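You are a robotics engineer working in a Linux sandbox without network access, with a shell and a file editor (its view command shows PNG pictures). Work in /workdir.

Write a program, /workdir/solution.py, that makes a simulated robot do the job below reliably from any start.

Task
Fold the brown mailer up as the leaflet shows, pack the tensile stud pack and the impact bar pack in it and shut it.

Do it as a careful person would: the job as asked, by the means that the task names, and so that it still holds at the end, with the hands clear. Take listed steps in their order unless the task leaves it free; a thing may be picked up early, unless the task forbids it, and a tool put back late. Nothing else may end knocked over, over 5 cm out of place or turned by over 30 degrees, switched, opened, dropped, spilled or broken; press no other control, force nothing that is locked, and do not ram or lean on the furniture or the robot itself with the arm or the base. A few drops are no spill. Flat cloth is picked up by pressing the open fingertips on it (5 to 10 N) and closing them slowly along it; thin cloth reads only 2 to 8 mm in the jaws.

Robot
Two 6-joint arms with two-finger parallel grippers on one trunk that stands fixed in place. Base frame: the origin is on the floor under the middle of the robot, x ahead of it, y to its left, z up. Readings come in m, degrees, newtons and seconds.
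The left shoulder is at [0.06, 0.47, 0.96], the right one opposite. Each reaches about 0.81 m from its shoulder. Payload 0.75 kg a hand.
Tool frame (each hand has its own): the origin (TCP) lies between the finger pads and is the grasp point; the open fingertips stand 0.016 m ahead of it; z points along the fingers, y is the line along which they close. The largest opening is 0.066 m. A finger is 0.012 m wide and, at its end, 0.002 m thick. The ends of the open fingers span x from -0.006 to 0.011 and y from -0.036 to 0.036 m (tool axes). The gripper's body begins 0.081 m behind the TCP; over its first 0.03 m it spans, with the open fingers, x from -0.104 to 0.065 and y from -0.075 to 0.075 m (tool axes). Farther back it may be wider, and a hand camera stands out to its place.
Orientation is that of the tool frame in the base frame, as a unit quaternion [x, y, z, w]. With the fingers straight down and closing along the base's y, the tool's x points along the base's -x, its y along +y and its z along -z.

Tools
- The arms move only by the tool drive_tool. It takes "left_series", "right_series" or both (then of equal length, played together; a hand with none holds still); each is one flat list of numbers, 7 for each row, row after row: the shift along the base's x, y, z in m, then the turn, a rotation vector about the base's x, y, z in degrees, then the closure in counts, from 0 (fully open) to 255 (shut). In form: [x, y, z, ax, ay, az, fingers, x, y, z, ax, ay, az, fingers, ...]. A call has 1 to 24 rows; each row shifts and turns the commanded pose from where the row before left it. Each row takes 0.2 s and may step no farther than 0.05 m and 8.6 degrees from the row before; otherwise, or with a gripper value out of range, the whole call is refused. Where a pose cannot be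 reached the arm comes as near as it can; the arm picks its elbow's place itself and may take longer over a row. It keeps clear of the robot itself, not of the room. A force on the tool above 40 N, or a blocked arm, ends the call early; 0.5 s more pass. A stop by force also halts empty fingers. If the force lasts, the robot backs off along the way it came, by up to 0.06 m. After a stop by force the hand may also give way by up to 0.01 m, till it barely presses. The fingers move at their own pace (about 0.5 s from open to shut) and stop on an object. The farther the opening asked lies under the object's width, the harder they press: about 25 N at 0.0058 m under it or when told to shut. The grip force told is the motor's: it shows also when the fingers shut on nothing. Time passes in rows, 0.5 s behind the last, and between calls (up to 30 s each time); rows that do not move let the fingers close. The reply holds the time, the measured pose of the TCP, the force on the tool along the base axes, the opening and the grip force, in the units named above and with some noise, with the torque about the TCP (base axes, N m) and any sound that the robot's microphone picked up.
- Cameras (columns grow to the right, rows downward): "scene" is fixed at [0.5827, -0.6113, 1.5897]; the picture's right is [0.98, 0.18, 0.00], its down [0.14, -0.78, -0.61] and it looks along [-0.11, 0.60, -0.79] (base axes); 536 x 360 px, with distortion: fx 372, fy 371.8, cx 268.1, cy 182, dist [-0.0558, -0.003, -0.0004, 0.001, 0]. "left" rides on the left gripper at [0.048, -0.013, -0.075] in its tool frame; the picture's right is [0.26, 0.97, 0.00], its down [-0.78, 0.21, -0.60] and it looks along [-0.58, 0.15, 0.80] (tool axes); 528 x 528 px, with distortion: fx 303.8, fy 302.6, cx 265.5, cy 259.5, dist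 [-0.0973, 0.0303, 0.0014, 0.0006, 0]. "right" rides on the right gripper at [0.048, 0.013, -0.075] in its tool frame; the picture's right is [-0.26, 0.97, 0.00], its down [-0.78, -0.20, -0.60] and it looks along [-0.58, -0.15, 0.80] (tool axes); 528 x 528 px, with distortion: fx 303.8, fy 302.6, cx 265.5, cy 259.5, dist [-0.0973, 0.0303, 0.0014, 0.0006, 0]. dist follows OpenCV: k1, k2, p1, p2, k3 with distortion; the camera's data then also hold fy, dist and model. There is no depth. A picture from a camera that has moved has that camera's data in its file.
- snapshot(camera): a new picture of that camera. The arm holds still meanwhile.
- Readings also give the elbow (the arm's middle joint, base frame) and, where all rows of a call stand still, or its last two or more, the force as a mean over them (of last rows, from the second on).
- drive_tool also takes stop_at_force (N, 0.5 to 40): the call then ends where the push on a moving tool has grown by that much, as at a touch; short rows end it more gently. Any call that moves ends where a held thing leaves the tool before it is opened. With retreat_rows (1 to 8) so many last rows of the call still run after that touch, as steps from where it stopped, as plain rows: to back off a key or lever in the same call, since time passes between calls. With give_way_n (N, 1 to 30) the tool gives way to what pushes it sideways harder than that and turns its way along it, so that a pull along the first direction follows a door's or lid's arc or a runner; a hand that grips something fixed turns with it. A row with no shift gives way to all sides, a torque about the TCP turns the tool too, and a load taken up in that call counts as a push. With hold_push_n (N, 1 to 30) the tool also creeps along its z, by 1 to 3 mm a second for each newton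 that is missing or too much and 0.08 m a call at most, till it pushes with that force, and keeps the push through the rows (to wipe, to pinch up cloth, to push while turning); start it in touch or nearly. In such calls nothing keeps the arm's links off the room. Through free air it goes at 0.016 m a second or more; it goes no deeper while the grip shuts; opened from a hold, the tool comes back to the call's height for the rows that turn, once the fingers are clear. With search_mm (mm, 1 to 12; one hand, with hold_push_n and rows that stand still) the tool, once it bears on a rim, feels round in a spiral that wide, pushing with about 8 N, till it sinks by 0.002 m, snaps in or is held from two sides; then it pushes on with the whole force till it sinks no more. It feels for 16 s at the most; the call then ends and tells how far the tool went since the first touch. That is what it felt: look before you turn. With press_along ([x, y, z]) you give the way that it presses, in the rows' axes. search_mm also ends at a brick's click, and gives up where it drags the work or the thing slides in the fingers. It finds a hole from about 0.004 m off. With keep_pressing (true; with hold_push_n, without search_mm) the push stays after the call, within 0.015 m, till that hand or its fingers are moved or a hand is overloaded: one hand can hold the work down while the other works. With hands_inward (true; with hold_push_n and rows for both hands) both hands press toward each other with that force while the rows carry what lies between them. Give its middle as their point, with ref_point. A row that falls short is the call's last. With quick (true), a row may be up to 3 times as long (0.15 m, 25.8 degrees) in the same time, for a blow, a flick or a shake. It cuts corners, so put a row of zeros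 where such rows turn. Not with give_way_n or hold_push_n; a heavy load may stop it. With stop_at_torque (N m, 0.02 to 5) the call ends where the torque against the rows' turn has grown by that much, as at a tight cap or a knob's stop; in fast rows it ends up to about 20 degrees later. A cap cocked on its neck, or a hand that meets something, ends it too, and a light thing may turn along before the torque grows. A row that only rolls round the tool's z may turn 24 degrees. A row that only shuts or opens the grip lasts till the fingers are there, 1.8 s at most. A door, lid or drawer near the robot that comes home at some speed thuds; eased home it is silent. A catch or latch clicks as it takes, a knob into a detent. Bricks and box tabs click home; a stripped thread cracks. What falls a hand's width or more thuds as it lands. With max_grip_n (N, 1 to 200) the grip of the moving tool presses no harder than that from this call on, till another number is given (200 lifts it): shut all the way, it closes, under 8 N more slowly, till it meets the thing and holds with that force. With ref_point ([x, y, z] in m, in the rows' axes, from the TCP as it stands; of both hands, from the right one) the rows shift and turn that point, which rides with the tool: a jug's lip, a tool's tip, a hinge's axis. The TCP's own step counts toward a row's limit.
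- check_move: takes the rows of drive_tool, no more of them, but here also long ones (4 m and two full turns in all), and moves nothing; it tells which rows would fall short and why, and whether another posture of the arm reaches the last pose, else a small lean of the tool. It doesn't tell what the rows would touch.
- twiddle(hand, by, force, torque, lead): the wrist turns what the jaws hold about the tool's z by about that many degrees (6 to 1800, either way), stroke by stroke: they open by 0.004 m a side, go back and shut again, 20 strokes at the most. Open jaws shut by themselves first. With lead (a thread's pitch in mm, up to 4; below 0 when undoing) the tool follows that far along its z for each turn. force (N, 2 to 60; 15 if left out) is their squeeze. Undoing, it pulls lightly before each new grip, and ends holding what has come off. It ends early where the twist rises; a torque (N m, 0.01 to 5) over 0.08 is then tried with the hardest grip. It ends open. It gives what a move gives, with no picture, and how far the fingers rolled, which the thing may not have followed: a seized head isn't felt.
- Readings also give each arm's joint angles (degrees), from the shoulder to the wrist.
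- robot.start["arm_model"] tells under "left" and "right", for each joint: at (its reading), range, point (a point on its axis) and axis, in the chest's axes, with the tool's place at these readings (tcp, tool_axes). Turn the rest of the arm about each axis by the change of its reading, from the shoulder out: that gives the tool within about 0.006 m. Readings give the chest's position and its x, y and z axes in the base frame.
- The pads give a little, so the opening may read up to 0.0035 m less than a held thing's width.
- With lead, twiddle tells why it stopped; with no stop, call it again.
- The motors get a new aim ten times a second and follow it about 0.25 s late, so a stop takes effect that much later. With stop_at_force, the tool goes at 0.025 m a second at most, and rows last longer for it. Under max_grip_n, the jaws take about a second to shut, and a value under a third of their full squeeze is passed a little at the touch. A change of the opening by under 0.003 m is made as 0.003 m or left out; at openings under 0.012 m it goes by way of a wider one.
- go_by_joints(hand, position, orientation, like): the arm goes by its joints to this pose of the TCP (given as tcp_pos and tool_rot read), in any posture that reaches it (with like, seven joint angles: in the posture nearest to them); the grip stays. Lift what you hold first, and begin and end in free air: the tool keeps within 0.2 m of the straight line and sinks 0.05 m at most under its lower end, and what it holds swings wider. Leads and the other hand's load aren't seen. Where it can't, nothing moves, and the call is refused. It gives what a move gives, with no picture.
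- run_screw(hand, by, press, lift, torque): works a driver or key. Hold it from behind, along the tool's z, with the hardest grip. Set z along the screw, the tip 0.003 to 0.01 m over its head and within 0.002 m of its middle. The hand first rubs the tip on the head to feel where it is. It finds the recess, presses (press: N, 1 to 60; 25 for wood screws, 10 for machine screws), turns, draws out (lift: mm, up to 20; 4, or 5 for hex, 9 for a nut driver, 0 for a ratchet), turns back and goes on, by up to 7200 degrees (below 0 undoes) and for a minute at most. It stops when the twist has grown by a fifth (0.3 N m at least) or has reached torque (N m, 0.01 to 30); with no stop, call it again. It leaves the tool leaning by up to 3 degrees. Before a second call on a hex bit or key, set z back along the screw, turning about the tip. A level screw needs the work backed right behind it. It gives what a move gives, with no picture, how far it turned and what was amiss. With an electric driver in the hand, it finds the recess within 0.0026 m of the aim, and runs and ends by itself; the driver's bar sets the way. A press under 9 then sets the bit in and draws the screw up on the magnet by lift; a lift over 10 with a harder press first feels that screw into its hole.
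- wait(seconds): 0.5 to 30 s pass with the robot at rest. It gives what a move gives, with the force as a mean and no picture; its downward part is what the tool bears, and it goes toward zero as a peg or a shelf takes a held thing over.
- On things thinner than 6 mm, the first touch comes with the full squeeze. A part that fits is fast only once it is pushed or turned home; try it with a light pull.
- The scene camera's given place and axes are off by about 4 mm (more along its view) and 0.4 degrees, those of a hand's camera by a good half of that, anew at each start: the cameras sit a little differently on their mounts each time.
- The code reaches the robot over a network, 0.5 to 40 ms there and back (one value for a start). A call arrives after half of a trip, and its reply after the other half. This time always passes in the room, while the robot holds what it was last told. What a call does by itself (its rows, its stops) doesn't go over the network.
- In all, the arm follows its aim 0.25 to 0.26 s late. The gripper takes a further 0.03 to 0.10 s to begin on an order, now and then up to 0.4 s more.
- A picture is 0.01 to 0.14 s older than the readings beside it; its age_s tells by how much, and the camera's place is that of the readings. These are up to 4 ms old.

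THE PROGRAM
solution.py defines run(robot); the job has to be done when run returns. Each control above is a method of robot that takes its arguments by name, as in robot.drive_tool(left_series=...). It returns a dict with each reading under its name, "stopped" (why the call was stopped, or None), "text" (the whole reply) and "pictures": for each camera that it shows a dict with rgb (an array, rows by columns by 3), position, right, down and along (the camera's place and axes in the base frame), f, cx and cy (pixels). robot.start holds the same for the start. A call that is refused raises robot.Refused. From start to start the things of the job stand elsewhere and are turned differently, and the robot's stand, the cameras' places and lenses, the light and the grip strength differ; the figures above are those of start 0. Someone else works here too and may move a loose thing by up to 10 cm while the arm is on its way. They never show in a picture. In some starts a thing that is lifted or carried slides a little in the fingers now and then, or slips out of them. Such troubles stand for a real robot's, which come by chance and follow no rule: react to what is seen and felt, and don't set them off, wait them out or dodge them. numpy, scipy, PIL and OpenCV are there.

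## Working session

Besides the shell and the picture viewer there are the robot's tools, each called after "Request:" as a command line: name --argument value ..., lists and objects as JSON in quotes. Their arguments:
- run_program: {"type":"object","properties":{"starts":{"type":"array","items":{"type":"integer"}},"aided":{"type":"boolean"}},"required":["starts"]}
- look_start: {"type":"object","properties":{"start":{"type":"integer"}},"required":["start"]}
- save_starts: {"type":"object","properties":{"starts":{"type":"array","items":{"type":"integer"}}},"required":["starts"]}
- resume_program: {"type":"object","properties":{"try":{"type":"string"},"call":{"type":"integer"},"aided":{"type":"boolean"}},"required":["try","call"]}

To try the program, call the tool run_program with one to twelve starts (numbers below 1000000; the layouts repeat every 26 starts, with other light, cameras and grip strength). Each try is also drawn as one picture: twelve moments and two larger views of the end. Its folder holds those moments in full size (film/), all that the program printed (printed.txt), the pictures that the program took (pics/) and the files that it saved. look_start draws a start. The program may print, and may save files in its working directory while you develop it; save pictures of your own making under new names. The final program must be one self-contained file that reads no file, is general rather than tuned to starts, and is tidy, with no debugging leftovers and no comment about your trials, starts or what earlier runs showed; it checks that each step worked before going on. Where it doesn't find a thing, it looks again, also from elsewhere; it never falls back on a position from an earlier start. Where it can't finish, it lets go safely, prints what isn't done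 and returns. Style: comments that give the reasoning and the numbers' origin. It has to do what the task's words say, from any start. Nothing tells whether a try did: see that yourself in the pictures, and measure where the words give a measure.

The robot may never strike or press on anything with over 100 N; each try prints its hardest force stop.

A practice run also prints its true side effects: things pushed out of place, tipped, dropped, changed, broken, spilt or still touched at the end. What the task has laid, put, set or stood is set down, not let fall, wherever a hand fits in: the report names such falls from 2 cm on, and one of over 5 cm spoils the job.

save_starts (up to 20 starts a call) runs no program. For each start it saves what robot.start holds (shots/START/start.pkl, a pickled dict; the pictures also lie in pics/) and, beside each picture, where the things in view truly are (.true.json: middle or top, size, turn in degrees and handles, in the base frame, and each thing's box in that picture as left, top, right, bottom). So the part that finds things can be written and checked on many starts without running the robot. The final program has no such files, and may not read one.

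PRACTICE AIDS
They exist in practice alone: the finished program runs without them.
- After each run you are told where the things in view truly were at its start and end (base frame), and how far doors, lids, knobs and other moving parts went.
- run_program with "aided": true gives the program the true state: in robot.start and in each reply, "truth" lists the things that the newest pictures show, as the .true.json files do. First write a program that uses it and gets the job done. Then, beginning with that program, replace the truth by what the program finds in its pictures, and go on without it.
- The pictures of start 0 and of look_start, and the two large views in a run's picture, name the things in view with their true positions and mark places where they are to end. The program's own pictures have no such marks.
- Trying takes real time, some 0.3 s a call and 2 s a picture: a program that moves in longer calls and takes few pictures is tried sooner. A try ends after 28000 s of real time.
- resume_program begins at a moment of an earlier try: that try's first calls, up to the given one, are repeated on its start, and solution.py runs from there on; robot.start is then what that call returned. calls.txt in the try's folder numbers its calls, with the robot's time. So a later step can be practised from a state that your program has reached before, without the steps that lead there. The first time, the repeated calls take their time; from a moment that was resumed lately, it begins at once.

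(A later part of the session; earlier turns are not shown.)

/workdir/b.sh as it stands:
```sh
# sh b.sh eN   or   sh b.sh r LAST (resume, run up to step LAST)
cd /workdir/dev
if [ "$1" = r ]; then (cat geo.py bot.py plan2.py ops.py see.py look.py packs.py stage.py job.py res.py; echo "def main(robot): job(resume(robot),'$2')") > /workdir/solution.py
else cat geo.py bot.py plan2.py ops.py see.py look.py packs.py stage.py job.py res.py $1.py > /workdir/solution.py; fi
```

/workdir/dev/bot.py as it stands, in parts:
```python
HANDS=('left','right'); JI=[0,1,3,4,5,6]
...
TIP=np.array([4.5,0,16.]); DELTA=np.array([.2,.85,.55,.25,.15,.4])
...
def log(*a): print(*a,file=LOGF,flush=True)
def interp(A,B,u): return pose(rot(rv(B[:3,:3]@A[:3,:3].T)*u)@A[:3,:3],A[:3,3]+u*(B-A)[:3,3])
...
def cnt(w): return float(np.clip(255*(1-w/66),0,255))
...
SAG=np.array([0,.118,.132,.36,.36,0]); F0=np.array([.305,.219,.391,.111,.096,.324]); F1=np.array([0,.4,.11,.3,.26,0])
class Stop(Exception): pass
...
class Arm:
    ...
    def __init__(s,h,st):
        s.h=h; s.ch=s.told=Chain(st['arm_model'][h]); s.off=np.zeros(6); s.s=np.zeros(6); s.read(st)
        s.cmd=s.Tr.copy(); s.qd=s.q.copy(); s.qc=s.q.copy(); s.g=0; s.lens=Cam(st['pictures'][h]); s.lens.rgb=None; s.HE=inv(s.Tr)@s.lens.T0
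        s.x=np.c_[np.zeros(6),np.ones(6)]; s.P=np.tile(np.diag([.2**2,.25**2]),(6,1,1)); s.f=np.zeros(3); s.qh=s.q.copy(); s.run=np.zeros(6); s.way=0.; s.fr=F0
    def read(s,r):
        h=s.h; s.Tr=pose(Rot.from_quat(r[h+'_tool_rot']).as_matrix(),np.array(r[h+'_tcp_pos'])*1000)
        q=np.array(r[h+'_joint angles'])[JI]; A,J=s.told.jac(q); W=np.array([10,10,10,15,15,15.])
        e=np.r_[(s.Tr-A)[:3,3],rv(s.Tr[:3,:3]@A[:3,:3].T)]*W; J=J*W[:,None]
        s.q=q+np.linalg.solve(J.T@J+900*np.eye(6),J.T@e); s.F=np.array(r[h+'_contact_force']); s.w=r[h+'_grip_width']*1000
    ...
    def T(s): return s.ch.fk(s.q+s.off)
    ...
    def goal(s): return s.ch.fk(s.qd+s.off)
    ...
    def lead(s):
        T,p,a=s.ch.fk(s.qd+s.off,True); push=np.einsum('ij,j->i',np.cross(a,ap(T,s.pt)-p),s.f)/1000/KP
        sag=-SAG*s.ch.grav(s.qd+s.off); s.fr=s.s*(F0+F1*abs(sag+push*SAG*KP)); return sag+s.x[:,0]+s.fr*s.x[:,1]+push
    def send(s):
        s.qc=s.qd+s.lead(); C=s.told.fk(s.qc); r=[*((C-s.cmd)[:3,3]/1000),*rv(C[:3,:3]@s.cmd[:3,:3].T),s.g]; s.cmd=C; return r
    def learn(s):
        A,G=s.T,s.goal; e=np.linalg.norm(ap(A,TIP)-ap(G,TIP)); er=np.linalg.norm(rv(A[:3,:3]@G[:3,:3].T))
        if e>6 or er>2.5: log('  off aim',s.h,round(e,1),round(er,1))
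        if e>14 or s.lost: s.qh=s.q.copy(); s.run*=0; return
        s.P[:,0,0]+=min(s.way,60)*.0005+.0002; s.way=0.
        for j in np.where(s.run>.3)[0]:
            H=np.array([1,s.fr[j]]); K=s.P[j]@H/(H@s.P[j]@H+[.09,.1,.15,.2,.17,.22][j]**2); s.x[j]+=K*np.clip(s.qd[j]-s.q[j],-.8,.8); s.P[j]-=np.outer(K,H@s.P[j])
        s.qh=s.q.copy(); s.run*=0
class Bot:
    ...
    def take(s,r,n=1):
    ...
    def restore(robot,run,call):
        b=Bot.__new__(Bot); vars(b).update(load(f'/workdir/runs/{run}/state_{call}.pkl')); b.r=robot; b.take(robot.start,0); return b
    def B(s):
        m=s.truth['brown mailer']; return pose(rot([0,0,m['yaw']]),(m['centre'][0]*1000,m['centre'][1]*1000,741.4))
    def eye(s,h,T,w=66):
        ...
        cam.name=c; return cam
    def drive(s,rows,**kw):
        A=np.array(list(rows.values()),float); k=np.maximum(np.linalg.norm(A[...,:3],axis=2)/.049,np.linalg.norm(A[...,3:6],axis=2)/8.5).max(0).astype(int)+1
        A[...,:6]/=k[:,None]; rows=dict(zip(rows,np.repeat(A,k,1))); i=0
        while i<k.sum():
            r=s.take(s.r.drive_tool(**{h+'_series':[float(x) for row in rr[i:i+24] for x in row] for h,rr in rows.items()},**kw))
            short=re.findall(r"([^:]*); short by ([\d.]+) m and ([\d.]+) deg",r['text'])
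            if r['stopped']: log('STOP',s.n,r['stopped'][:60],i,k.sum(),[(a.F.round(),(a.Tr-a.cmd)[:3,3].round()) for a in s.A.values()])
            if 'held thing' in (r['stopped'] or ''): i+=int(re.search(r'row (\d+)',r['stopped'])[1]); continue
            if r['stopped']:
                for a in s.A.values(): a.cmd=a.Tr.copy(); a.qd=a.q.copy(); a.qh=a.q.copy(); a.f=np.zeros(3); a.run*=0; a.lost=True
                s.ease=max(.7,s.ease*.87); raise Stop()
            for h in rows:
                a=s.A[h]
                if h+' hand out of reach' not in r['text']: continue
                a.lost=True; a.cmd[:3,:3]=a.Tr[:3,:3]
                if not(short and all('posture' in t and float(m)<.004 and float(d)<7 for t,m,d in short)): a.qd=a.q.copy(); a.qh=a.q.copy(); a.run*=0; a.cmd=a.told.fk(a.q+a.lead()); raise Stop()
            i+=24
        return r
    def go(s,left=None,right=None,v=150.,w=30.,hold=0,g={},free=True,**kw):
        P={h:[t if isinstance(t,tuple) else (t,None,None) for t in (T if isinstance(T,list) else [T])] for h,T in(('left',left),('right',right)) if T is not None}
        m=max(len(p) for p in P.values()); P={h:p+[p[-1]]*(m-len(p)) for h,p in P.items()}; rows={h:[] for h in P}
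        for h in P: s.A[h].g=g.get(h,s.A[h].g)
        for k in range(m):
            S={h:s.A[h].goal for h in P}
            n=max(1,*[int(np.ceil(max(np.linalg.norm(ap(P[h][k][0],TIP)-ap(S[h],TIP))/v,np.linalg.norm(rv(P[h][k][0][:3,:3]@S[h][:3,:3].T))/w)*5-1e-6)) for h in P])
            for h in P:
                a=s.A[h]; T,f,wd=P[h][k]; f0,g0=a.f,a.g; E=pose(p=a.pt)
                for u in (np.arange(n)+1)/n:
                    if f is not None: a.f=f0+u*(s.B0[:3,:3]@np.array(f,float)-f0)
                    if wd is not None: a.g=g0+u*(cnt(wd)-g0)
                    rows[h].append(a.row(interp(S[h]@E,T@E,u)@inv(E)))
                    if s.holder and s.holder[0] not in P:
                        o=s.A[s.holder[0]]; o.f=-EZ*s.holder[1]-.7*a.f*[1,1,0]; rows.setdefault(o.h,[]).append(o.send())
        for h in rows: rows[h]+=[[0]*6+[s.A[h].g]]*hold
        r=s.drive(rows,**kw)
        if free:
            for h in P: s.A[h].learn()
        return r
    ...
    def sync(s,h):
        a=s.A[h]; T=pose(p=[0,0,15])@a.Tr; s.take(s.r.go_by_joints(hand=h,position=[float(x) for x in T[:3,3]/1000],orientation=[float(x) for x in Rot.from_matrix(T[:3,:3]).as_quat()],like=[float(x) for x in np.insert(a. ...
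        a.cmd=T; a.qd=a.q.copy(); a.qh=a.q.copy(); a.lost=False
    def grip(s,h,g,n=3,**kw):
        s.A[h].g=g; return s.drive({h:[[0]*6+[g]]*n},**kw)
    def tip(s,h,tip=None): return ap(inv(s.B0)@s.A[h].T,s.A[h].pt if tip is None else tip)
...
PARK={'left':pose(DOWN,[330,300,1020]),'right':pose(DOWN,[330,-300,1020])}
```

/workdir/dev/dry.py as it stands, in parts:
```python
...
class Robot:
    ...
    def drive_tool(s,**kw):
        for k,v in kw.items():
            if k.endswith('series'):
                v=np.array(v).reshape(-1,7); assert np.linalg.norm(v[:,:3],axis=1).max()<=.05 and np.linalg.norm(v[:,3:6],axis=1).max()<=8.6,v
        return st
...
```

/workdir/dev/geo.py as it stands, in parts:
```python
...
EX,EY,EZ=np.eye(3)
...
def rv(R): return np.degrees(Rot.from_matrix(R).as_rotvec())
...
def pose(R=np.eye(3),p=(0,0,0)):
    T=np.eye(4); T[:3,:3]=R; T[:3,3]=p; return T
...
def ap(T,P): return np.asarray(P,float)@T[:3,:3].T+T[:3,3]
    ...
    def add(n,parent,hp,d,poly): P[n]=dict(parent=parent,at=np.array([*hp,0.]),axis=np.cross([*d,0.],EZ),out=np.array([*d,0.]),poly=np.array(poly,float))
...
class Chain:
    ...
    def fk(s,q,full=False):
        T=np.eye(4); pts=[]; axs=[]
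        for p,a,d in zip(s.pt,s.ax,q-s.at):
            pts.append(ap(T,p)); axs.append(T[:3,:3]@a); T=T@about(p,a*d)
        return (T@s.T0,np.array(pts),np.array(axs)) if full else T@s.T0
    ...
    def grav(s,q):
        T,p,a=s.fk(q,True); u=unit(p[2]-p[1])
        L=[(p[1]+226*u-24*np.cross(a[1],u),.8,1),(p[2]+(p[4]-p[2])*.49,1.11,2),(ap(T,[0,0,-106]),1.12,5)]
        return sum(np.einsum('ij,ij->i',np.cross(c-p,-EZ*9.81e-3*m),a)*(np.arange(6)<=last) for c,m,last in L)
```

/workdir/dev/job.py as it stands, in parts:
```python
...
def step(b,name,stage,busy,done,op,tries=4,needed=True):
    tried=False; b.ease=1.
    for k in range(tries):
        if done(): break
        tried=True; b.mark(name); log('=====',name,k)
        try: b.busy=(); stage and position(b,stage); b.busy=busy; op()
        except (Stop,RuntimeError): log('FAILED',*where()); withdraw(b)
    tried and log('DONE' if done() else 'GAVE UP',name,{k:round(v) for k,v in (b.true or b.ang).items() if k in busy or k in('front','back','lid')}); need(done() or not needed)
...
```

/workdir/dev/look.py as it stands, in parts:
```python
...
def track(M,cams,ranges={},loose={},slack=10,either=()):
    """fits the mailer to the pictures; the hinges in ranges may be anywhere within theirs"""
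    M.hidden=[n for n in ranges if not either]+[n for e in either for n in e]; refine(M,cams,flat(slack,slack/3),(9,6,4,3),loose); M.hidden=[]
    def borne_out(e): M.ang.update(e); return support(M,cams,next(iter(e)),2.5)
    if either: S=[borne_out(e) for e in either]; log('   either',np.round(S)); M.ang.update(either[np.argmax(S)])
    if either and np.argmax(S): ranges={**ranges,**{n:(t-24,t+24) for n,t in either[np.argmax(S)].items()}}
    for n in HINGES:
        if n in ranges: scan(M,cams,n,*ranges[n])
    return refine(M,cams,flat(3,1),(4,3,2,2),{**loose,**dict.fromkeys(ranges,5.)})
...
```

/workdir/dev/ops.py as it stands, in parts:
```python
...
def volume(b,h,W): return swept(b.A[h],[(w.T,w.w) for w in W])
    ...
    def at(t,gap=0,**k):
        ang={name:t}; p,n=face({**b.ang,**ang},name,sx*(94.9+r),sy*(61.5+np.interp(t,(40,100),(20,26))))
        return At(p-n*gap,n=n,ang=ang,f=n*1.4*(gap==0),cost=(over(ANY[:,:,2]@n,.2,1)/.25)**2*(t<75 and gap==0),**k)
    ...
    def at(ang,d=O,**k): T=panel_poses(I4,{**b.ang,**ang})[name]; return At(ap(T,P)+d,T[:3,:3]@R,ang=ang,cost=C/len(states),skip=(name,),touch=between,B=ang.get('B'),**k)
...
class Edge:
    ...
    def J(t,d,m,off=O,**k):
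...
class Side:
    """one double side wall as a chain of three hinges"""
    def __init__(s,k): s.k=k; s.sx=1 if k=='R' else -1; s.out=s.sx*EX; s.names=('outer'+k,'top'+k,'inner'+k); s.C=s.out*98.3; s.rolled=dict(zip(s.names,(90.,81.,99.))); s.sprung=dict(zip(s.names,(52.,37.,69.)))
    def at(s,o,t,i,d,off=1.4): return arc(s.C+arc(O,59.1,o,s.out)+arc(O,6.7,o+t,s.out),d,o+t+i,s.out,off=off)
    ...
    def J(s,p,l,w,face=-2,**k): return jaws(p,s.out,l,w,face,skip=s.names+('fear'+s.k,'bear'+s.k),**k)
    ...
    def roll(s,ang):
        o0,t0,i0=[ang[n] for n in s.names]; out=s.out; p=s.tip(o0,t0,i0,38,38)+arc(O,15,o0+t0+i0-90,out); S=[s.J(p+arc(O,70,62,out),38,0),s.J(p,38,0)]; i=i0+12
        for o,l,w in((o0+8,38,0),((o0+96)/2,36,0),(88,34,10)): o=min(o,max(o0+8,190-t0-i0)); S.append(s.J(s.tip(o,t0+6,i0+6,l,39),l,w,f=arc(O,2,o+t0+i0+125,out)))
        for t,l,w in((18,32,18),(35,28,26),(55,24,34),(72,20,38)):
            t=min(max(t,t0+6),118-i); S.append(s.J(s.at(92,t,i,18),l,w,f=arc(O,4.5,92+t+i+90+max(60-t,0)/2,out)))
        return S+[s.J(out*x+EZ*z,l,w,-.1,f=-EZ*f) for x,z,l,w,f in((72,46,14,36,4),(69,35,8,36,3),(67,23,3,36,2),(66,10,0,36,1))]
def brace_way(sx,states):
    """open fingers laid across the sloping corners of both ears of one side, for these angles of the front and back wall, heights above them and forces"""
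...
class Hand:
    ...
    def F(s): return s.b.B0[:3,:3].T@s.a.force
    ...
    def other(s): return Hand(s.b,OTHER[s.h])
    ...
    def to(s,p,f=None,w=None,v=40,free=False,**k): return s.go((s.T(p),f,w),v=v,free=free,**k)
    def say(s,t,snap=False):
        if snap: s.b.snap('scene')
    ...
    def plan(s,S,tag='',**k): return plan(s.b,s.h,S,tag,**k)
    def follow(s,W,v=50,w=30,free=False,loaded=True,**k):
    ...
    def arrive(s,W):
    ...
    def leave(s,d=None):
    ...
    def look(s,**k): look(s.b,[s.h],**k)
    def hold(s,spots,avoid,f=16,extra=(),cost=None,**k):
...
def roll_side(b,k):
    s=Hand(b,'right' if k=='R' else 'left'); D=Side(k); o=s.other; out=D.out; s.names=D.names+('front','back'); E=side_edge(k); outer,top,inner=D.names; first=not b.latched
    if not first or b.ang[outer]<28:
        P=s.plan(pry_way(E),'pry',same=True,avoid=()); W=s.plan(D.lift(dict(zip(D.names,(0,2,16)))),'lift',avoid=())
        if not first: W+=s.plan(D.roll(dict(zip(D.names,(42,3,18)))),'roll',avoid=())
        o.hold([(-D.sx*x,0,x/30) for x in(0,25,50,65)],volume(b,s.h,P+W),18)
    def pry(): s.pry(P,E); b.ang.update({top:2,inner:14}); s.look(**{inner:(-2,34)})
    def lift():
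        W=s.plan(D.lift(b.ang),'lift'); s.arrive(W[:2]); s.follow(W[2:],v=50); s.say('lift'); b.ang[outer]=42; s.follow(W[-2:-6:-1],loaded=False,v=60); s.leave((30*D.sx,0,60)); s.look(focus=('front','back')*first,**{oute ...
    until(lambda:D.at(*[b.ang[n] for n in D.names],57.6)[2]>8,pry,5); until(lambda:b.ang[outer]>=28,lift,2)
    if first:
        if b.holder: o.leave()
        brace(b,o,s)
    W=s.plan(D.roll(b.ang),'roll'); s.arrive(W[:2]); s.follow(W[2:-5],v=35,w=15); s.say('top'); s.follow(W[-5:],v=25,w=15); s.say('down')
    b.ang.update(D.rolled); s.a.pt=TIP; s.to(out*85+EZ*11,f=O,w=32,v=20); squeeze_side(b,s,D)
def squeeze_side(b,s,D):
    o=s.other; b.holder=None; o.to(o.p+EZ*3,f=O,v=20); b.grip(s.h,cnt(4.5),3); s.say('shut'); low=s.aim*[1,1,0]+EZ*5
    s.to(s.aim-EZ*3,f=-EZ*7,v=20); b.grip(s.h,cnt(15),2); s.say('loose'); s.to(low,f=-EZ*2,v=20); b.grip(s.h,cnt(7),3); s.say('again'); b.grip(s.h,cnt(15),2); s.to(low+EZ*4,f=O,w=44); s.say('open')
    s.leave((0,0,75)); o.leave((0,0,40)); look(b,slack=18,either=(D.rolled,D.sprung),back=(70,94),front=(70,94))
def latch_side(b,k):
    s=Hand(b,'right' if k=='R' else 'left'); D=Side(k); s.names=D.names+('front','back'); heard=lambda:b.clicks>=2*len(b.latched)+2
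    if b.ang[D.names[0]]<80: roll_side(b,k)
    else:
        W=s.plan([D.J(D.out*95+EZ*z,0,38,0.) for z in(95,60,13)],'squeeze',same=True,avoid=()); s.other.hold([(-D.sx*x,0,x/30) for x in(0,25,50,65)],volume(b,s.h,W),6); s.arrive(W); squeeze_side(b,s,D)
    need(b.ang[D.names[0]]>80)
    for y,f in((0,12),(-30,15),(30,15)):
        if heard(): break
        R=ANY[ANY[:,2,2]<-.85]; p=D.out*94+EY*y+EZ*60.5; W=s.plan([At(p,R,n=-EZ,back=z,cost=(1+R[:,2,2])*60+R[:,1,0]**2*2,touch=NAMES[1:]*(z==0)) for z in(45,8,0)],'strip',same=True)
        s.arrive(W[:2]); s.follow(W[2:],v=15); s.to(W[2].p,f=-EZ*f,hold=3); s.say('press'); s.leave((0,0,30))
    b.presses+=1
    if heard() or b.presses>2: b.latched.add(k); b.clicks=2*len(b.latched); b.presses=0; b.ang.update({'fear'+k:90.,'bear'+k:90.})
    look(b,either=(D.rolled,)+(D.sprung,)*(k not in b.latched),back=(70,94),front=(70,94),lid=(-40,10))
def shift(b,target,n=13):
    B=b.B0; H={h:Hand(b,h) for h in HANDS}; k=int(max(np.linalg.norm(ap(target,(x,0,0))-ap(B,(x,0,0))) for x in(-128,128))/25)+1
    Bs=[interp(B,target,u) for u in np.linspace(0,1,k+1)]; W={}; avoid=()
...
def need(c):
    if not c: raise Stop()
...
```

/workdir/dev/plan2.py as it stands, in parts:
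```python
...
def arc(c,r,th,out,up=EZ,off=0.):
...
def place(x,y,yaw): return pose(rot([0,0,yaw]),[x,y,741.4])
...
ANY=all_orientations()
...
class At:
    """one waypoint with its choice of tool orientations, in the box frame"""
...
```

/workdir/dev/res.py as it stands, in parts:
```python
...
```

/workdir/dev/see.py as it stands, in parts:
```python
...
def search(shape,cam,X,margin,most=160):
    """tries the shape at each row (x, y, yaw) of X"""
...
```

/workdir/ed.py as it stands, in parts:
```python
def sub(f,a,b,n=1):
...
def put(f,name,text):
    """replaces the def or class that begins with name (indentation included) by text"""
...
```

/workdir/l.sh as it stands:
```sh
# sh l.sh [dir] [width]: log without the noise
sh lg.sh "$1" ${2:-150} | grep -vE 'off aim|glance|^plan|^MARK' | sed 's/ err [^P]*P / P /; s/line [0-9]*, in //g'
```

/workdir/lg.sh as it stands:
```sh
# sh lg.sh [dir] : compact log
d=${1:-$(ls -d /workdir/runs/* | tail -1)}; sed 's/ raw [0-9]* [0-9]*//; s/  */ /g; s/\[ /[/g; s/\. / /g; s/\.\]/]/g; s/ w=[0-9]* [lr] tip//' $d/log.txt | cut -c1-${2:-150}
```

```bash
cd /workdir && mkdir -p old/dev5 && cp dev/*.py old/dev5/ && cat > /tmp/ed1.py <<'E'
exec(open('/workdir/ed.py').read())
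sub('bot.py',"s.cmd=s.Tr.copy(); s.qd=s.q.copy(); s.qc=s.q.copy(); s.g=0;","s.cmd=s.C=s.Tr.copy(); s.qd=s.q.copy(); s.g=0;")
sub('bot.py',"""        s.qc=s.qd+s.lead(); C=s.told.fk(s.qc); r=[*((C-s.cmd)[:3,3]/1000),*rv(C[:3,:3]@s.cmd[:3,:3].T),s.g]; s.cmd=C; return r
""","""        s.C=s.told.fk(s.qd+s.lead()); return s.stay()
    def stay(s): return s.C,s.g
    def halted(s):
        \"\"\"at a stop the robot gives up its command and holds the arm where it is\"\"\"
        s.cmd=s.told.fk(s.q-SAG*s.ch.grav(s.q+s.off)); s.lost=True
    def rest(s): s.qd=s.q.copy(); s.qh=s.q.copy(); s.f=np.zeros(3); s.run*=0; s.C=s.cmd
""")
sub('bot.py',"""if e>6 or er>2.5: log('  off aim',s.h,round(e,1),round(er,1))
        if e>14 or s.lost: s.qh""","""if e>6 or er>2.5 or s.lost: log('  off aim',s.h,(ap(A,TIP)-ap(G,TIP)).round(),round(er,1),'lost'*s.lost)
        s.lost|=bool(e>14 or abs(s.x[:,0]).max()>1.5)
        if s.lost: s.qh""")
t=open('/workdir/dev/bot.py').read(); i=t.index('    def drive(s,rows'); j=t.index('    def go(s,left')
t=t[:i]+'''    def drive(s,aims,**kw):
        """plays the commands (for each hand a list of pose and closure) as rows of the allowed length"""
        path={h:[(s.A[h].cmd,0)] for h in aims}; step=lambda A,B:np.r_[(B-A)[:3,3]/1000,rv(B[:3,:3]@A[:3,:3].T)].round(7)
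        for row in zip(*aims.values()):
            D=np.array([step(p[-1][0],C) for p,(C,g) in zip(path.values(),row)]); n=int(max(np.linalg.norm(D[:,:3],axis=1).max()/.049,np.linalg.norm(D[:,3:],axis=1).max()/8.5))+1
            for p,(C,g) in zip(path.values(),row): p+=[(interp(p[-1][0],C,(k+1)/n),g) for k in range(n)]
        for i in range(0,len(p)-1,24):
            r=s.take(s.r.drive_tool(**{h+'_series':[float(x) for (A,_),(B,g) in zip(p[i:i+24],p[i+1:]) for x in(*step(A,B),g)] for h,p in path.items()},**kw))
            for h,p in path.items(): s.A[h].cmd=p[min(i+24,len(p)-1)][0]
            if r['stopped']:
                log('STOP',s.n,r['stopped'][:60],i,len(p)-1,[a.F.round() for a in s.A.values()])
                for a in s.A.values(): a.halted()
                if 'held thing' in r['stopped']:
                    k=min(i+int(re.search(r'row (\\d+)',r['stopped'])[1])+1,len(p)-1); return s.drive({h:path[h][k:] if h in path else [a.stay()]*(len(p)-k) for h,a in s.A.items()},**kw)
                for a in s.A.values(): a.rest()
                s.ease=max(.7,s.ease*.87); raise Stop()
            short=re.findall(r"([^:]*); short by ([\\d.]+) m and ([\\d.]+) deg",r['text']); blocked=[s.A[h] for h in path if h+' hand out of reach' in r['text']]
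            for a in blocked: a.lost=True; a.cmd=pose(a.Tr[:3,:3],a.cmd[:3,3])
            if blocked and not(short and all('posture' in t and float(m)<.004 and float(d)<7 for t,m,d in short)):
                for a in blocked: a.halted(); a.rest()
                raise Stop()
        return r
'''+t[j:]
open('/workdir/dev/bot.py','w').write(t)
sub('bot.py',"rows[h]+=[[0]*6+[s.A[h].g]]*hold","rows[h]+=[s.A[h].stay()]*hold")
sub('bot.py',"a.cmd=T; a.qd=a.q.copy(); a.qh=a.q.copy(); a.lost=False","a.cmd=T; a.rest(); a.lost=False; a.x[:,0]=0; a.P[:,0]=a.P[:,:,0]=0; a.P[:,0,0]=.04")
sub('bot.py',"s.A[h].g=g; return s.drive({h:[[0]*6+[g]]*n},**kw)","s.A[h].g=g; return s.drive({h:[s.A[h].stay()]*n},**kw)")
sub('res.py',"b.r=robot; b.take(robot.start,0); return b","b.r=robot; b.take(robot.start,0)\n    for a in b.A.values(): a.C=a.cmd\n    return b")
E
python3 /tmp/ed1.py && cat > dev/e59.py <<'E'
def main(robot):
    b=Bot(robot); b.B0=place(330,100,-45); b.sync('left'); b.sync('right'); b.go(**PARK)
    def wander(tag):
        E={h:[] for h in HANDS}
        for d in((30,30,-30),(-30,-30,30),(30,-30,-30),(-30,30,30),(0,0,0)):
            b.go(**{h:pose(p=d)@PARK[h] for h in HANDS},free=False)
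            for h,a in b.A.items(): E[h].append(np.r_[(a.T-a.goal)[:3,3],rv(a.T[:3,:3]@a.goal[:3,:3].T)])
        log(tag,*[np.mean(E[h][:4],0).round(1) for h in HANDS],'sag',[(a.told.fk(a.q-SAG*a.ch.grav(a.q))-a.Tr)[:3,3].round(1) for a in b.A.values()])
    wander('synced')
    for k in range(2):
        try: b.go(left=pose(p=(0,0,40*(1-2*k)))@PARK['left'],stop_at_force=.5,v=20,free=False)
        except Stop: pass
        wander('stopped'); b.sync('left'); b.sync('right'); wander('synced')
E
sh b.sh e59
```

```text
(no output)
```

Request:
run_program --starts '[61]' --aided true

```text
start 61: the program ran to its end; ended at 37 s after 34 calls; force stops 0; side effects: none; picture: runs/105_start61/film.png
truly, at the start (base frame, m): brown mailer middle [0.37, 0.032, 0.741], turned -33.0 degrees; tensile stud pack middle [0.682, -0.182, 0.756], turned -24.0 degrees; brown mailer inside top [0.372, 0.035, 0.743], turned -33.0 degrees; impact bar pack middle [0.644, -0.27, 0.756], turned -24.0 degrees; brown mailer left back ear middle [0.316, 0.174, 0.741], turned to 0.0 degrees (shut 90.0, open 0.0); brown mailer left outer wall middle [0.263, 0.101, 0.741], turned to 0.0 degrees (shut 90.0, open 0.0); brown mailer back wall middle [0.42, 0.108, 0.741], turned to -0.0 degrees (shut 90.0, open 0.0); brown mailer left wall top middle [0.235, 0.119, 0.741], turned to 0.0 degrees (shut 90.0, open 0.0); brown mailer left inner wall middle [0.208, 0.137, 0.741], turned to 0.0 degrees (shut 90.0, open 0.0); brown mailer left lid wing middle [0.377, 0.244, 0.741], turned to 0.0 degrees (shut 90.0, open 0.0); brown mailer right front ear middle [0.424, -0.11, 0.741], turned to -0.0 degrees (shut 90.0, open 0.0); brown mailer left front ear middle [0.219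, 0.023, 0.741], turned to -0.0 degrees (shut 90.0, open 0.0); brown mailer lid middle [0.468, 0.183, 0.741], turned to 0.0 degrees (shut 90.0, open 0.0); brown mailer front wall middle [0.321, -0.044, 0.741], turned to 0.0 degrees (shut 90.0, open 0.0); brown mailer right back ear middle [0.522, 0.041, 0.741], turned to 0.0 degrees (shut 90.0, open 0.0); brown mailer right outer wall middle [0.478, -0.038, 0.741], turned to 0.0 degrees (shut 90.0, open 0.0)
truly, at the end (base frame, m): brown mailer middle [0.37, 0.032, 0.741], turned -33.0 degrees; tensile stud pack middle [0.682, -0.182, 0.756], turned -24.0 degrees; brown mailer inside top [0.372, 0.035, 0.743], turned -33.0 degrees; impact bar pack middle [0.644, -0.27, 0.756], turned -24.0 degrees; brown mailer left lid wing middle [0.377, 0.244, 0.741], turned to 0.0 degrees (shut 90.0, open 0.0); brown mailer left back ear middle [0.316, 0.174, 0.741], turned to 0.0 degrees (shut 90.0, open 0.0); brown mailer lid middle [0.468, 0.183, 0.741], turned to 0.0 degrees (shut 90.0, open 0.0); brown mailer tuck flap middle [0.515, 0.255, 0.741], turned to -0.0 degrees (shut 90.0, open 0.0); brown mailer left inner wall middle [0.208, 0.137, 0.741], turned to 0.0 degrees (shut 90.0, open 0.0); brown mailer left wall top middle [0.235, 0.119, 0.741], turned to 0.0 degrees (shut 90.0, open 0.0); brown mailer left outer wall middle [0.263, 0.101, 0.741], turned to 0.0 degrees (shut 90.0, open 0.0); brown mailer right front ear middle [0.424, -0.11, 0.741], turned to -0.0 degrees (shut 90.0, open 0.0); brown mailer back wall middle [0.42, 0.108, 0.741], turned to -0.0 degrees (shut 90.0, open 0.0); brown mailer front wall middle [0.321, -0.044, 0.741], turned to 0.0 degrees (shut 90.0, open 0.0); brown mailer right lid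 wing middle [0.56, 0.126, 0.741], turned to 0.0 degrees (shut 90.0, open 0.0); brown mailer left front ear middle [0.219, 0.023, 0.741], turned to -0.0 degrees (shut 90.0, open 0.0)
truly, parts that move: brown mailer left back ear turns from 90 (shut) to 0 (open) degrees: 0 at the start, 0 to 0 on the way, 0 at the end; brown mailer left outer wall turns from 90 (shut) to 0 (open) degrees: 0 at the start, 0 to 0 on the way, 0 at the end; brown mailer back wall turns from 90 (shut) to 0 (open) degrees: -0 at the start, -0 to -0 on the way, -0 at the end; brown mailer left wall top turns from 90 (shut) to 0 (open) degrees: 0 at the start, 0 to 0 on the way, 0 at the end; brown mailer left inner wall turns from 90 (shut) to 0 (open) degrees: 0 at the start, 0 to 0 on the way, 0 at the end; brown mailer left lid wing turns from 90 (shut) to 0 (open) degrees: 0 at the start, 0 to 0 on the way, 0 at the end; brown mailer right front ear turns from 90 (shut) to 0 (open) degrees: -0 at the start, -0 to -0 on the way, -0 at the end; brown mailer left front ear turns from 90 (shut) to 0 (open) degrees: -0 at the start, -0 to -0 on the way, -0 at the end
```

```bash
cd /workdir && sh lg.sh "" 220
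```

```text
synced [-0.9 1.8 -0.1 -0 -0.2 -0.1] [0.7 0.2 0.6 -0.1 -0.1 -0.1] sag [array([1.7, -1.1, 6.7]), array([1.7, 1.1, 6.8])]
STOP 9 stopped in row 1 (left hand): the force on the tool changed 0 10 [array([-1., 0., 1]), array([-2., -1., -2])]
stopped [0.6 -0.2 -1.7 0.2 0 -0.4] [-0.6 -0.1 -0.9 0.1 0.1 -0.2] sag [array([1.7, -1.1, 6.7]), array([1.7, 1.1, 6.8])]
synced [-0.7 -0.6 -0 -0.1 -0.1 -0.1] [0 0.7 0.3 -0 -0.1 -0 ] sag [array([1.7, -1 , 6.8]), array([1.6, 1 , 6.8])]
STOP 22 stopped in row 1 (left hand): the force on the tool changed 0 10 [array([-4., 3., -2]), array([-2., -2., -1])]
stopped [1.3 -2.7 -2.9 0.2 0.1 -0.1] [-1.2 0.5 0.2 -0.1 0.2 -0.1] sag [array([1.8, -1.1, 6.9]), array([1.7, 1 , 6.9])]
synced [0 -0.6 0.4 -0 0 -0.1] [-0.4 0.4 0.4 0 -0 -0.1] sag [array([1.7, -1.1, 6.8]), array([1.7, 1 , 6.8])]
```

```bash
cd /workdir && cat > /tmp/ed2.py <<'E'
exec(open('/workdir/ed.py').read())
sub('ops.py',"s.sprung=dict(zip(s.names,(52.,37.,69.)))","s.sprung=dict(zip(s.names,(50.,55.,48.)))")
sub('ops.py',"""        return S+[s.J(out*x+EZ*z,l,w,-.1,f=-EZ*f) for x,z,l,w,f in((72,46,14,36,4),(69,35,8,36,3),(67,23,3,36,2),(66,10,0,36,1))]
""","""        return S+s.descent()
    def descent(s): return [s.J(s.out*x+EZ*z,l,36,-.1,f=-EZ*f) for x,z,l,f in((72,46,14,4),(69,35,8,3),(67,23,3,2),(66,12,0,0))]
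    def reroll(s,ang):
        o0=ang[s.names[0]]; out=s.out; at=lambda o,gap=0:arc(s.C,50,o,out,off=1.4+gap); S=[s.J(at(o0,7)+arc(O,70,56,out),38,54,.5),s.J(at(o0,7),38,54,.5)]
        return S+[s.J(at(max(o,o0+5)),l,w,.5,f=arc(O,f,o+90,out)) for o,l,w,f in((62,36,52,1.5),(76,28,46,2),(91,20,36,3))]+s.descent()
""")
sub('ops.py',"if not first: W+=s.plan(D.roll(dict(zip(D.names,(42,3,18)))),'roll',avoid=())","if not first: W+=s.plan(D.roll(dict(zip(D.names,(42,3,18)))),'roll',avoid=())")
sub('ops.py',"""    W=s.plan(D.roll(b.ang),'roll'); s.arrive(W[:2]); s.follow(W[2:-5],v=35,w=15); s.say('top'); s.follow(W[-5:],v=25,w=15); s.say('down')
    b.ang.update(D.rolled); s.a.pt=TIP; s.to(out*85+EZ*11,f=O,w=32,v=20); squeeze_side(b,s,D)
""","""    W=s.plan((D.reroll if b.ang[top]+b.ang[inner]>70 else D.roll)(b.ang),'roll'); s.arrive(W[:2]); s.follow(W[2:-5],v=35,w=15); s.say('top'); s.follow(W[-5:],v=25,w=15); s.say('down')
    b.ang.update(D.rolled); squeeze_side(b,s,D)
""")
put('ops.py','def squeeze_side(','''def squeeze_side(b,s,D):
    o=s.other; b.holder=None; s.a.pt=TIP; o.to(o.p+EZ*4,f=O,v=20); b.grip(s.h,cnt(4.5),3); s.say('shut')
    for k in range(4):
        b.grip(s.h,cnt(15),2); s.to((*s.p[:2],18),v=30)
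        if k==3 or clicked(b): break
        b.grip(s.h,cnt(8),3); s.to((*s.p[:2],3),v=15,hold=1); s.say('slid')
    s.to(s.aim+EZ*6,w=34); s.say('open'); s.leave((0,0,60)); o.leave((0,0,40)); look(b,slack=18,either=(D.rolled,D.sprung),back=(70,94),front=(70,94))
def clicked(b): return b.clicks>=2*len(b.latched)+2
''')
put('ops.py','def latch_side(','''def latch_side(b,k):
    s=Hand(b,'right' if k=='R' else 'left'); D=Side(k); s.names=D.names+('front','back')
    if b.ang[D.names[0]]<80: roll_side(b,k)
    else:
        W=s.plan([D.J(D.out*95+EZ*z,0,38,0.) for z in(95,60,13)],'squeeze',same=True,avoid=()); s.other.hold([(-D.sx*x,0,x/30) for x in(0,25,50,65)],volume(b,s.h,W),6); s.arrive(W); squeeze_side(b,s,D)
    need(b.ang[D.names[0]]>80)
    if not clicked(b):
        for y,f in((0,12),(-30,15),(30,15)):
            R=ANY[ANY[:,2,2]<-.85]; p=D.out*94+EY*y+EZ*60.5; W=s.plan([At(p,R,n=-EZ,back=z,cost=(1+R[:,2,2])*60+R[:,1,0]**2*2,touch=NAMES[1:]*(z==0)) for z in(45,8,0)],'strip',same=True)
            s.arrive(W[:2]); s.follow(W[2:],v=15); s.to(W[2].p,f=-EZ*f,hold=3); s.say('press'); s.leave((0,0,30))
            if clicked(b): break
        look(b,either=(D.rolled,)+(D.sprung,)*(not clicked(b)),back=(70,94),front=(70,94),lid=(-40,10))
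    b.presses+=1
    if clicked(b) or b.presses>2: b.latched.add(k); b.clicks=2*len(b.latched); b.presses=0; b.ang.update({'fear'+k:90.,'bear'+k:90.})
''')
sub('look.py',"for n,t in either[np.argmax(S)].items()}}","for n,t in either[np.argmax(S)].items() if n[:3]!='top'}}")
E
python3 /tmp/ed2.py && grep -n "^def \|^class " ed.py; cat ed.py; sh b.sh r sideL
```

```text
1:def sub(f,a,b,n=1):
3:def put(f,name,text):
def sub(f,a,b,n=1):
    s=open('/workdir/dev/'+f).read(); assert s.count(a)>=1,(f,a); open('/workdir/dev/'+f,'w').write(s.replace(a,b) if n==0 else s.replace(a,b,n))
def put(f,name,text):
    """replaces the def or class that begins with name (indentation included) by text"""
    L=open('/workdir/dev/'+f).read().split('\n'); i=[k for k,l in enumerate(L) if l.startswith(name)]; assert len(i)==1,(f,name,i); i=i[0]; ind=len(name)-len(name.lstrip()); j=i+1
    while j<len(L) and L[j].strip() and len(L[j])-len(L[j].lstrip())>ind: j+=1
    open('/workdir/dev/'+f,'w').write('\n'.join(L[:i]+(text.strip('\n').split('\n') if text else [])+L[j:]))
```

Request:
resume_program --try "100_start54" --call 543 --aided true

```text
start 54: the program ran to its end; ended at 1069 s after 33 calls; force stops 0; side effects: none; picture: runs/106_start54/film.png
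truly, at the start (base frame, m): brown mailer middle [0.339, 0.1, 0.741], turned -67.0 degrees; tensile stud pack middle [0.54, -0.181, 0.756], turned 138.0 degrees; brown mailer inside top [0.342, 0.101, 0.743], turned -67.0 degrees; impact bar pack middle [0.604, -0.11, 0.756], turned 138.0 degrees; brown mailer back wall middle [0.423, 0.135, 0.741], turned to -0.0 degrees (shut 90.0, open 0.0); brown mailer front wall middle [0.255, 0.064, 0.741], turned to 0.0 degrees (shut 90.0, open 0.0); brown mailer left outer wall middle [0.289, 0.218, 0.741], turned to 0.0 degrees (shut 90.0, open 0.0); brown mailer right inner wall middle [0.413, -0.079, 0.741], turned to 0.0 degrees (shut 90.0, open 0.0); brown mailer left back ear middle [0.374, 0.247, 0.741], turned to 0.0 degrees (shut 90.0, open 0.0); brown mailer left front ear middle [0.209, 0.178, 0.741], turned to -0.0 degrees (shut 90.0, open 0.0); brown mailer left wall top middle [0.276, 0.248, 0.741], turned to 0.0 degrees (shut 90.0, open 0.0); brown mailer right wall top middle [0.401, -0.049, 0.741], turned to 0.0 degrees (shut 90.0, open 0.0); brown mailer right outer wall middle [0.388, -0.019, 0.741], turned to 0.0 degrees (shut 90.0, open 0.0); brown mailer right front ear middle [0.303, -0.048, 0.741], turned to -0.0 degrees (shut 90.0, open 0.0); brown mailer left inner wall middle [0.264, 0.278, 0.741], turned to 0.0 degrees (shut 90.0, open 0.0); brown mailer right back ear middle [0.469, 0.021, 0.741], turned to 0.0 degrees (shut 90.0, open 0.0)
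truly, at the end (base frame, m): brown mailer middle [0.369, 0.064, 0.741], turned -84.0 degrees; tensile stud pack middle [0.536, -0.187, 0.756], turned 141.0 degrees; brown mailer inside top [0.373, 0.064, 0.743], turned -84.0 degrees; impact bar pack middle [0.578, -0.151, 0.756], turned 164.0 degrees; brown mailer right lid wing middle [0.465, -0.036, 0.857], turned to -1.2 degrees (shut 90.0, open 0.0); brown mailer left lid wing middle [0.443, 0.18, 0.857], turned to 1.2 degrees (shut 90.0, open 0.0); brown mailer right wall top middle [0.379, -0.031, 0.801], turned to 83.6 degrees (shut 90.0, open 0.0); brown mailer right outer wall middle [0.379, -0.034, 0.771], turned to 89.6 degrees (shut 90.0, open 0.0); brown mailer right inner wall middle [0.378, -0.027, 0.772], turned to 95.7 degrees (shut 90.0, open 0.0); brown mailer right front ear middle [0.344, -0.034, 0.77], turned to 89.5 degrees (shut 90.0, open 0.0); brown mailer left wall top middle [0.36, 0.158, 0.801], turned to 80.9 degrees (shut 90.0, open 0.0); brown mailer right back ear middle [0.413, -0.028, 0.77], turned to 89.5 degrees (shut 90.0, open 0.0); brown mailer left outer wall middle [0.36, 0.162, 0.771], turned to 89.6 degrees (shut 90.0, open 0.0); brown mailer left inner wall middle [0.36, 0.155, 0.773], turned to 98.3 degrees (shut 90.0, open 0.0); brown mailer left back ear middle [0.394, 0.162, 0.77], turned to 89.5 degrees (shut 90.0, open 0.0); brown mailer left front ear middle [0.326, 0.155, 0.77], turned to 89.5 degrees (shut 90.0, open 0.0)
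truly, parts that move: brown mailer back wall turns from 90 (shut) to 0 (open) degrees: -0 at the start, -0 to 147 on the way, 89.1 at the end; brown mailer front wall turns from 90 (shut) to 0 (open) degrees: 0 at the start, 0 to 146.1 on the way, 89.2 at the end; brown mailer left outer wall turns from 90 (shut) to 0 (open) degrees: 0 at the start, 0 to 90.4 on the way, 89.6 at the end; brown mailer right inner wall turns from 90 (shut) to 0 (open) degrees: 0 at the start, 0 to 109 on the way, 95.7 at the end; brown mailer left back ear turns from 90 (shut) to 0 (open) degrees: 0 at the start, -27.9 to 152.6 on the way, 89.5 at the end; brown mailer left front ear turns from 90 (shut) to 0 (open) degrees: -0 at the start, -26.6 to 155.6 on the way, 89.5 at the end; brown mailer left wall top turns from 90 (shut) to 0 (open) degrees: 0 at the start, -0.1 to 98.2 on the way, 80.9 at the end; brown mailer right wall top turns from 90 (shut) to 0 (open) degrees: 0 at the start, 0 to 98 on the way, 83.6 at the end
```

```bash
cd /workdir && sh lg.sh "" 220
```

```text
RESUME /workdir/runs/100_start54/state_543.pkl 0.28
MARK sideL call 543 t 1022
===== sideL 0
plan pry left 0 {}
plan lift left 2 {}
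plan roll left 43 {'wrist': 7, 'body': 5}
plan hold right 22 {'hands': 5, 'body': 1}
549 glance 0.95 362 382 [0.1 0.1] 0.0
552 hold [25.5 0.3 1.7] err [0.5 0.3 -0.7] P [0.9 -0.8 -17 ] box [-3 2 -0] -84.0 0
plan roll left 55 {'wrist': 6, 'hands': 5, 'body': 6}
558 top [-110.1 -0.6 48.3] err [1.6 -0.6 0.2] P [-2.6 -2.8 0 ] box [-3 2 -0] -84.0 0 outerL=79.5 topL=58.8 innerL=33.4 front=88.0 back=88.0
559 down [-65.5 0.1 12.6] err [0.5 0.1 0.6] P [-1.3 -0.9 1.8] box [-3 2 -0] -84.0 0 outerL=88.8 topL=98.0 innerL=54.2 front=88.0 back=88.0
561 shut [-83.3 1.3 12.8] err [0.8 1.3 0.8] P [0.2 0.1 -3.7] box [10 4 1] -84.0 0 outerL=89.9 topL=72.9 innerL=107.3 front=87.9 back=87.9
 ODD 564 ['heard: click, click']
565 slid [-83 4.2 7.6] err [1.8 1.6 4.6] P [1.4 1.1 -4.9] box [10 5 -0] -84.0 0 outerL=89.7 topL=80.6 innerL=99.7 front=89.1 back=89.1
568 open [-89.5 2.4 22.4] err [-4 -0.4 -1.6] P [1.4 0.2 1.9] box [6 4 -0] -84.0 0 outerL=89.6 topL=80.9 innerL=98.3 front=89.2 back=89.1
 either [115 -13]
576 look 0.91 575 err [3.4 -2.5] -0.7 {'front': (89, 0), 'back': (89, -1), 'innerR': (96, 3)}
DONE sideL {'back': 89, 'front': 89, 'outerL': 90, 'topL': 81, 'innerL': 98, 'lid': -21}
MARK end call 576 t 1069
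```

```bash
cd /workdir; sh l.sh runs/100_start72 200 | head -50
```

```text
mat [385 187] -45 board 1.00 [555 -141] 137
views 18 unmoved 0.94 [-0.11 0.04]
cal [1.3 1.7 1.9] [328.2 116.3 741.5] -15.0 [0.2 1.3 0.1]
 left [-0.4 0.1 0.3 -0.7 1.3 0.9] [1.8 -3 -0.1] [0.1 -0.2 0 ]
 right [2 0.2 0.2 -5 -2.4 -3.1] [-1.9 3 0.1] [-0.2 -0.2 0 ]
mat [390 185] -44 board 1.00 [563 -139] 138
 see ten 1 0.89 [526 -177 756] 137.0 0 err [2.6 2.5 0.3] 0.8 in box [271 -226 15] -27
 see imp 1 0.69 [591 -106 756] 137.0 0 err [2.4 2.3 0.5] 0.7 in box [314 -140 15] -27
88 look 0.92 716 err [-0.2 1.1] 0.9 {}
===== ready ten 0
 see ten 0 0.83 [526 -177 756] 137.0 0 err [2.7 2.3 0.3] 0.8 in box [271 -226 15] -27
 see imp 0 0.82 [591 -106 756] 137.0 0 err [2.3 2.5 0.5] 1.0 in box [314 -140 15] -27
move in tensile stud pack 29 {'finger': 4, 'body': 0} [373 51 751] -85
DONE ready ten {'back': 0, 'lid': 0, 'front': 0}
===== ready imp 0
 see imp 0 0.83 [591 -106 756] 137.0 0 err [2.6 2.6 0.4] 0.9 in box [314 -140 15] -27
 see ten 0 0.89 [526 -177 756] 137.0 0 err [2.8 2.2 0.3] 0.8 in box [271 -226 15] -27
move nudge impact bar pack 9 {} [575 -141 756] 170
107 above [314.6 -96 35.6] P [0.2 0.2 -1.5] box [0 -1 -0] -16.0 0
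108 on [311.1 -101.3 15.7] P [-0.1 -0.7 -1.7] box [0 -1 -0] -16.0 0
109 nudged [284.1 -153.3 12.6] P [-1.4 -2.5 0.1] box [0 -1 -0] -16.0 0
 see imp 0 0.65 [559 -148 756] 154.0 0 err [2.7 2.8 0.5] 0.6 in box [295 -189 15] -10
 see ten 0 0.88 [522 -183 756] 142.0 0 err [3.1 2 0.3] 0.4 in box [269 -233 15] -22
move aside impact bar pack 24 {'finger': -3} [600 -280 746] 0
 held 1.00 72 66 [0.6 -0.3 -2 ] [0.5 0.6 -0.1] ('true', array([-3.2, -2.5, 1.5]), 0)
124 grip [302.7 -190.8 28.9] P [-0.9 0.5 -2.9] box [0 -1 -0] -16.0 0
FAILED <lambda> fetch carry need
135 look 0.92 729 err [-0.1 0.9] 0.9 {}
===== ready imp 1
 see imp 0 0.75 [580 -121 756] 146.0 0 err [1.7 3 0.5] 0.5 in box [307 -157 15] -18
 see ten 0 0.68 [549 -161 756] 145.0 0 err [3.2 2.2 0.5] 0.4 in box [289 -204 15] -19
move aside impact bar pack 42 {'reach': 14, 'finger': -4} [600 -280 746] 40
 held 0.69 50 66 [0.2 0.3 -0.8] [0.7 1.4 -0.3] ('true', array([-1.9, -3.3, 0.3]), 0)
153 grip [298 -153.3 29.4] P [0.6 1.5 -4.7] box [0 -1 -0] -16.0 0
FAILED <lambda> fetch carry need
164 look 0.93 737 err [-0.2 0.8] 0.9 {}
GAVE UP ready imp {'back': 0, 'lid': 0, 'front': 0}
===== loosen 0
front pry 2 -40 [-40 40 3] mat y -216.0 36
173 hold [-38.5 39 2.3] P [-1 1.4 -13.8] box [0 -1 -0] -16.0 0
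177 landed [-40.7 -130.8 -1.2] P [0.1 0.3 -4.3] box [0 -1 -0] -16.0 0 front=-0.0 fearR=-0.0
178 push [-40.6 -120.7 -1 ] P [0.3 12.4 -6 ] box [0 -1 -0] -16.0 0 front=-0.0 fearR=0.0
179 eased [-40.6 -120.8 -0.8] P [0.1 10.8 -1.8] box [0 -1 -0] -16.0 0 front=0.1 fearR=0.0
180 pry [-40.2 -113.3 27.9] P [-0 9.4 -1.6] box [0 -1 -0] -15.0 0 front=29.4 fearR=0.0
181 more [-40.3 -108.6 35.4] P [-0.3 7.7 -1.7] box [0 -1 -0] -15.0 0 front=37.9 fearR=0.0
187 look 0.93 489 err [0.1 1.6] 0.0 {'front': (14, 0)}
194 look 0.93 796 err [-0.5 1.5] 0.1 {}
DONE loosen {'back': 0, 'lid': 0, 'front': 14}
===== back 0
202 hold [-20.3 -48 3.1] P [0.3 0.2 -17.2] box [0 -2 -0] -15.0 0
```

```bash
cd /workdir && grep -nE 'grip|held|move ' runs/100_start72/log.txt | cut -c1-200; grep -hE ' grip ' runs/100_start{56,61,53,55,67,58,54,60,62}/log.txt | cut -c1-150; sed -n 118,127p runs/100_start72/calls.txt | cut -c1-150; ls runs/100_start72/pics | sed -n 28,40p
```

```text
14:move in tensile stud pack 29 {'finger': 4, 'body': 0} [373.  51. 751.] -85
20:move nudge impact bar pack 9 {} [ 575. -141.  756.] 170
26:move aside impact bar pack 24 {'finger': -3} [ 600. -280.  746.] 0
27:  held 1.00 72 66 [ 0.6 -0.3 -2. ] [ 0.5  0.6 -0.1] ('true', array([-3.2, -2.5,  1.5]), 0)
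32:124 grip w=0 r tip [ 302.7 -190.8   28.9] err [ 8.7  1.  14.4] P [-0.9  0.5 -2.9] raw 0 11 box [ 0. -1. -0.] -16.0 0
39:move aside impact bar pack 42 {'reach': 14, 'finger': -4} [ 600. -280.  746.] 40
40:  held 0.69 50 66 [ 0.2  0.3 -0.8] [ 0.7  1.4 -0.3] ('true', array([-1.9, -3.3,  0.3]), 0)
45:153 grip w=0 r tip [ 298.  -153.3   29.4] err [ 6.6  1.6 13.4] P [ 0.6  1.5 -4.7] raw 2 18 box [ 0. -1. -0.] -16.0 0
168:421 held 145.6 w=0 l tip [-41.   14.3  31.4] err [-4.1 -1.9  0.3] P [-0.1  1.8  1.8] raw 2 17 box [ 6. -1. -0.] -11.0 0 back=57.1 lid=138.9 bearL=-0.0
252 grip w=43 r tip [289.2  90.   15.9] err [ 2.   0.6 -0. ] P [-0.3  1.  -0. ] raw 4 9 box [ 5.  7. -1.] -57.0 0
753 grip w=42 r tip [197.1 202.7  15.2] err [-0.4  2.1  0.1] P [ 1.1 -2.6  1. ] raw 3 3 box [ 0.  9. -0.] -84.0 0
778 grip w=48 r tip [295.4 208.7  14.3] err [-0.1  1.8 -0.8] P [ 0.1 -0.7  0.1] raw 1 4 box [ 0. 10. -0.] -84.0 0
107 grip w=44 r tip [358.3 -12.9  15. ] err [-0.2  1.5 -0.9] P [-0.5 -1.1  0.2] raw 2 3 box [-5.  0. -1.] -33.0 0
541 grip w=42 r tip [229.1 167.6   3.8] err [ 0.7  0.5 -0.8] P [ 0.2 -0.9  0.8] raw 3 11 box [-3. -3. -0.] -85.0 0
572 grip w=49 r tip [326.8 235.5  15.4] err [ 0.8  1.3 -0.4] P [-0.1 -0.7  0.7] raw 1 5 box [-3. -2. -0.] -84.0 0
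124 grip w=48 r tip [366.2  68.1  15. ] err [ 2.1  0.8 -0.2] P [-0.5  0.2  1.7] raw 2 4 box [-1.  0. -0.] -55.0 0
669 grip w=43 r tip [219.2 166.1  16.2] err [-1.   0.4  0.2] P [ 1.  -1.3  1.3] raw 3 5 box [ 0.  0. -0.] -88.0 0
701 grip w=48 r tip [317.9 170.5   4.5] err [-1.   1.6 -0. ] P [-0.1  0.4 -1.3] raw 3 4 box [-1.  0. -0.] -88.0 0
101 grip w=43 r tip [321.6 -60.9  15.2] err [ 0.1 -1.  -0.7] P [-0.1  0.3  1. ] raw 2 4 box [ 4. -0.  1.] -46.0 0
142 grip w=48 r tip [335.  -26.3  15.4] err [0.4 0.9 0.2] P [-0.1  0.9  0.5] raw 2 10 box [ 4. -0.  1.] -46.0 0
104 grip w=48 r tip [240.1 138.2  14.7] err [-0.4  0.5  0.2] P [-0.2  1.4 -1. ] raw 3 15 box [-0.  0. -1.] -61.0 0
134 grip w=42 r tip [335.6 163.8  15.6] err [-0.5  1.   0.3] P [ 0.2 -2.4  0.5] raw 4 5 box [-0.  0. -1.] -61.0 0
118 grip w=49 r tip [ 364.4 -180.    17. ] err [ 1.  -1.2  0.9] P [ 0.7  0.8 -2.3] raw 3 10 box [-1.  1. -1.] -8.0 0
118 216.2 s drive_tool
119 216.2 s snapshot
120 217.2 s drive_tool
121 217.9 s drive_tool
122 218.6 s drive_tool
123 219.3 s drive_tool
124 224.7 s drive_tool
125 225.4 s drive_tool
126 227.2 s drive_tool
127 228.1 s drive_tool
055_right.png
058_right.json
058_right.png
064_right.json
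064_right.png
068_right.json
068_right.png
073_right.json
073_right.png
078_right.json
078_right.png
081_right.json
081_right.png
```

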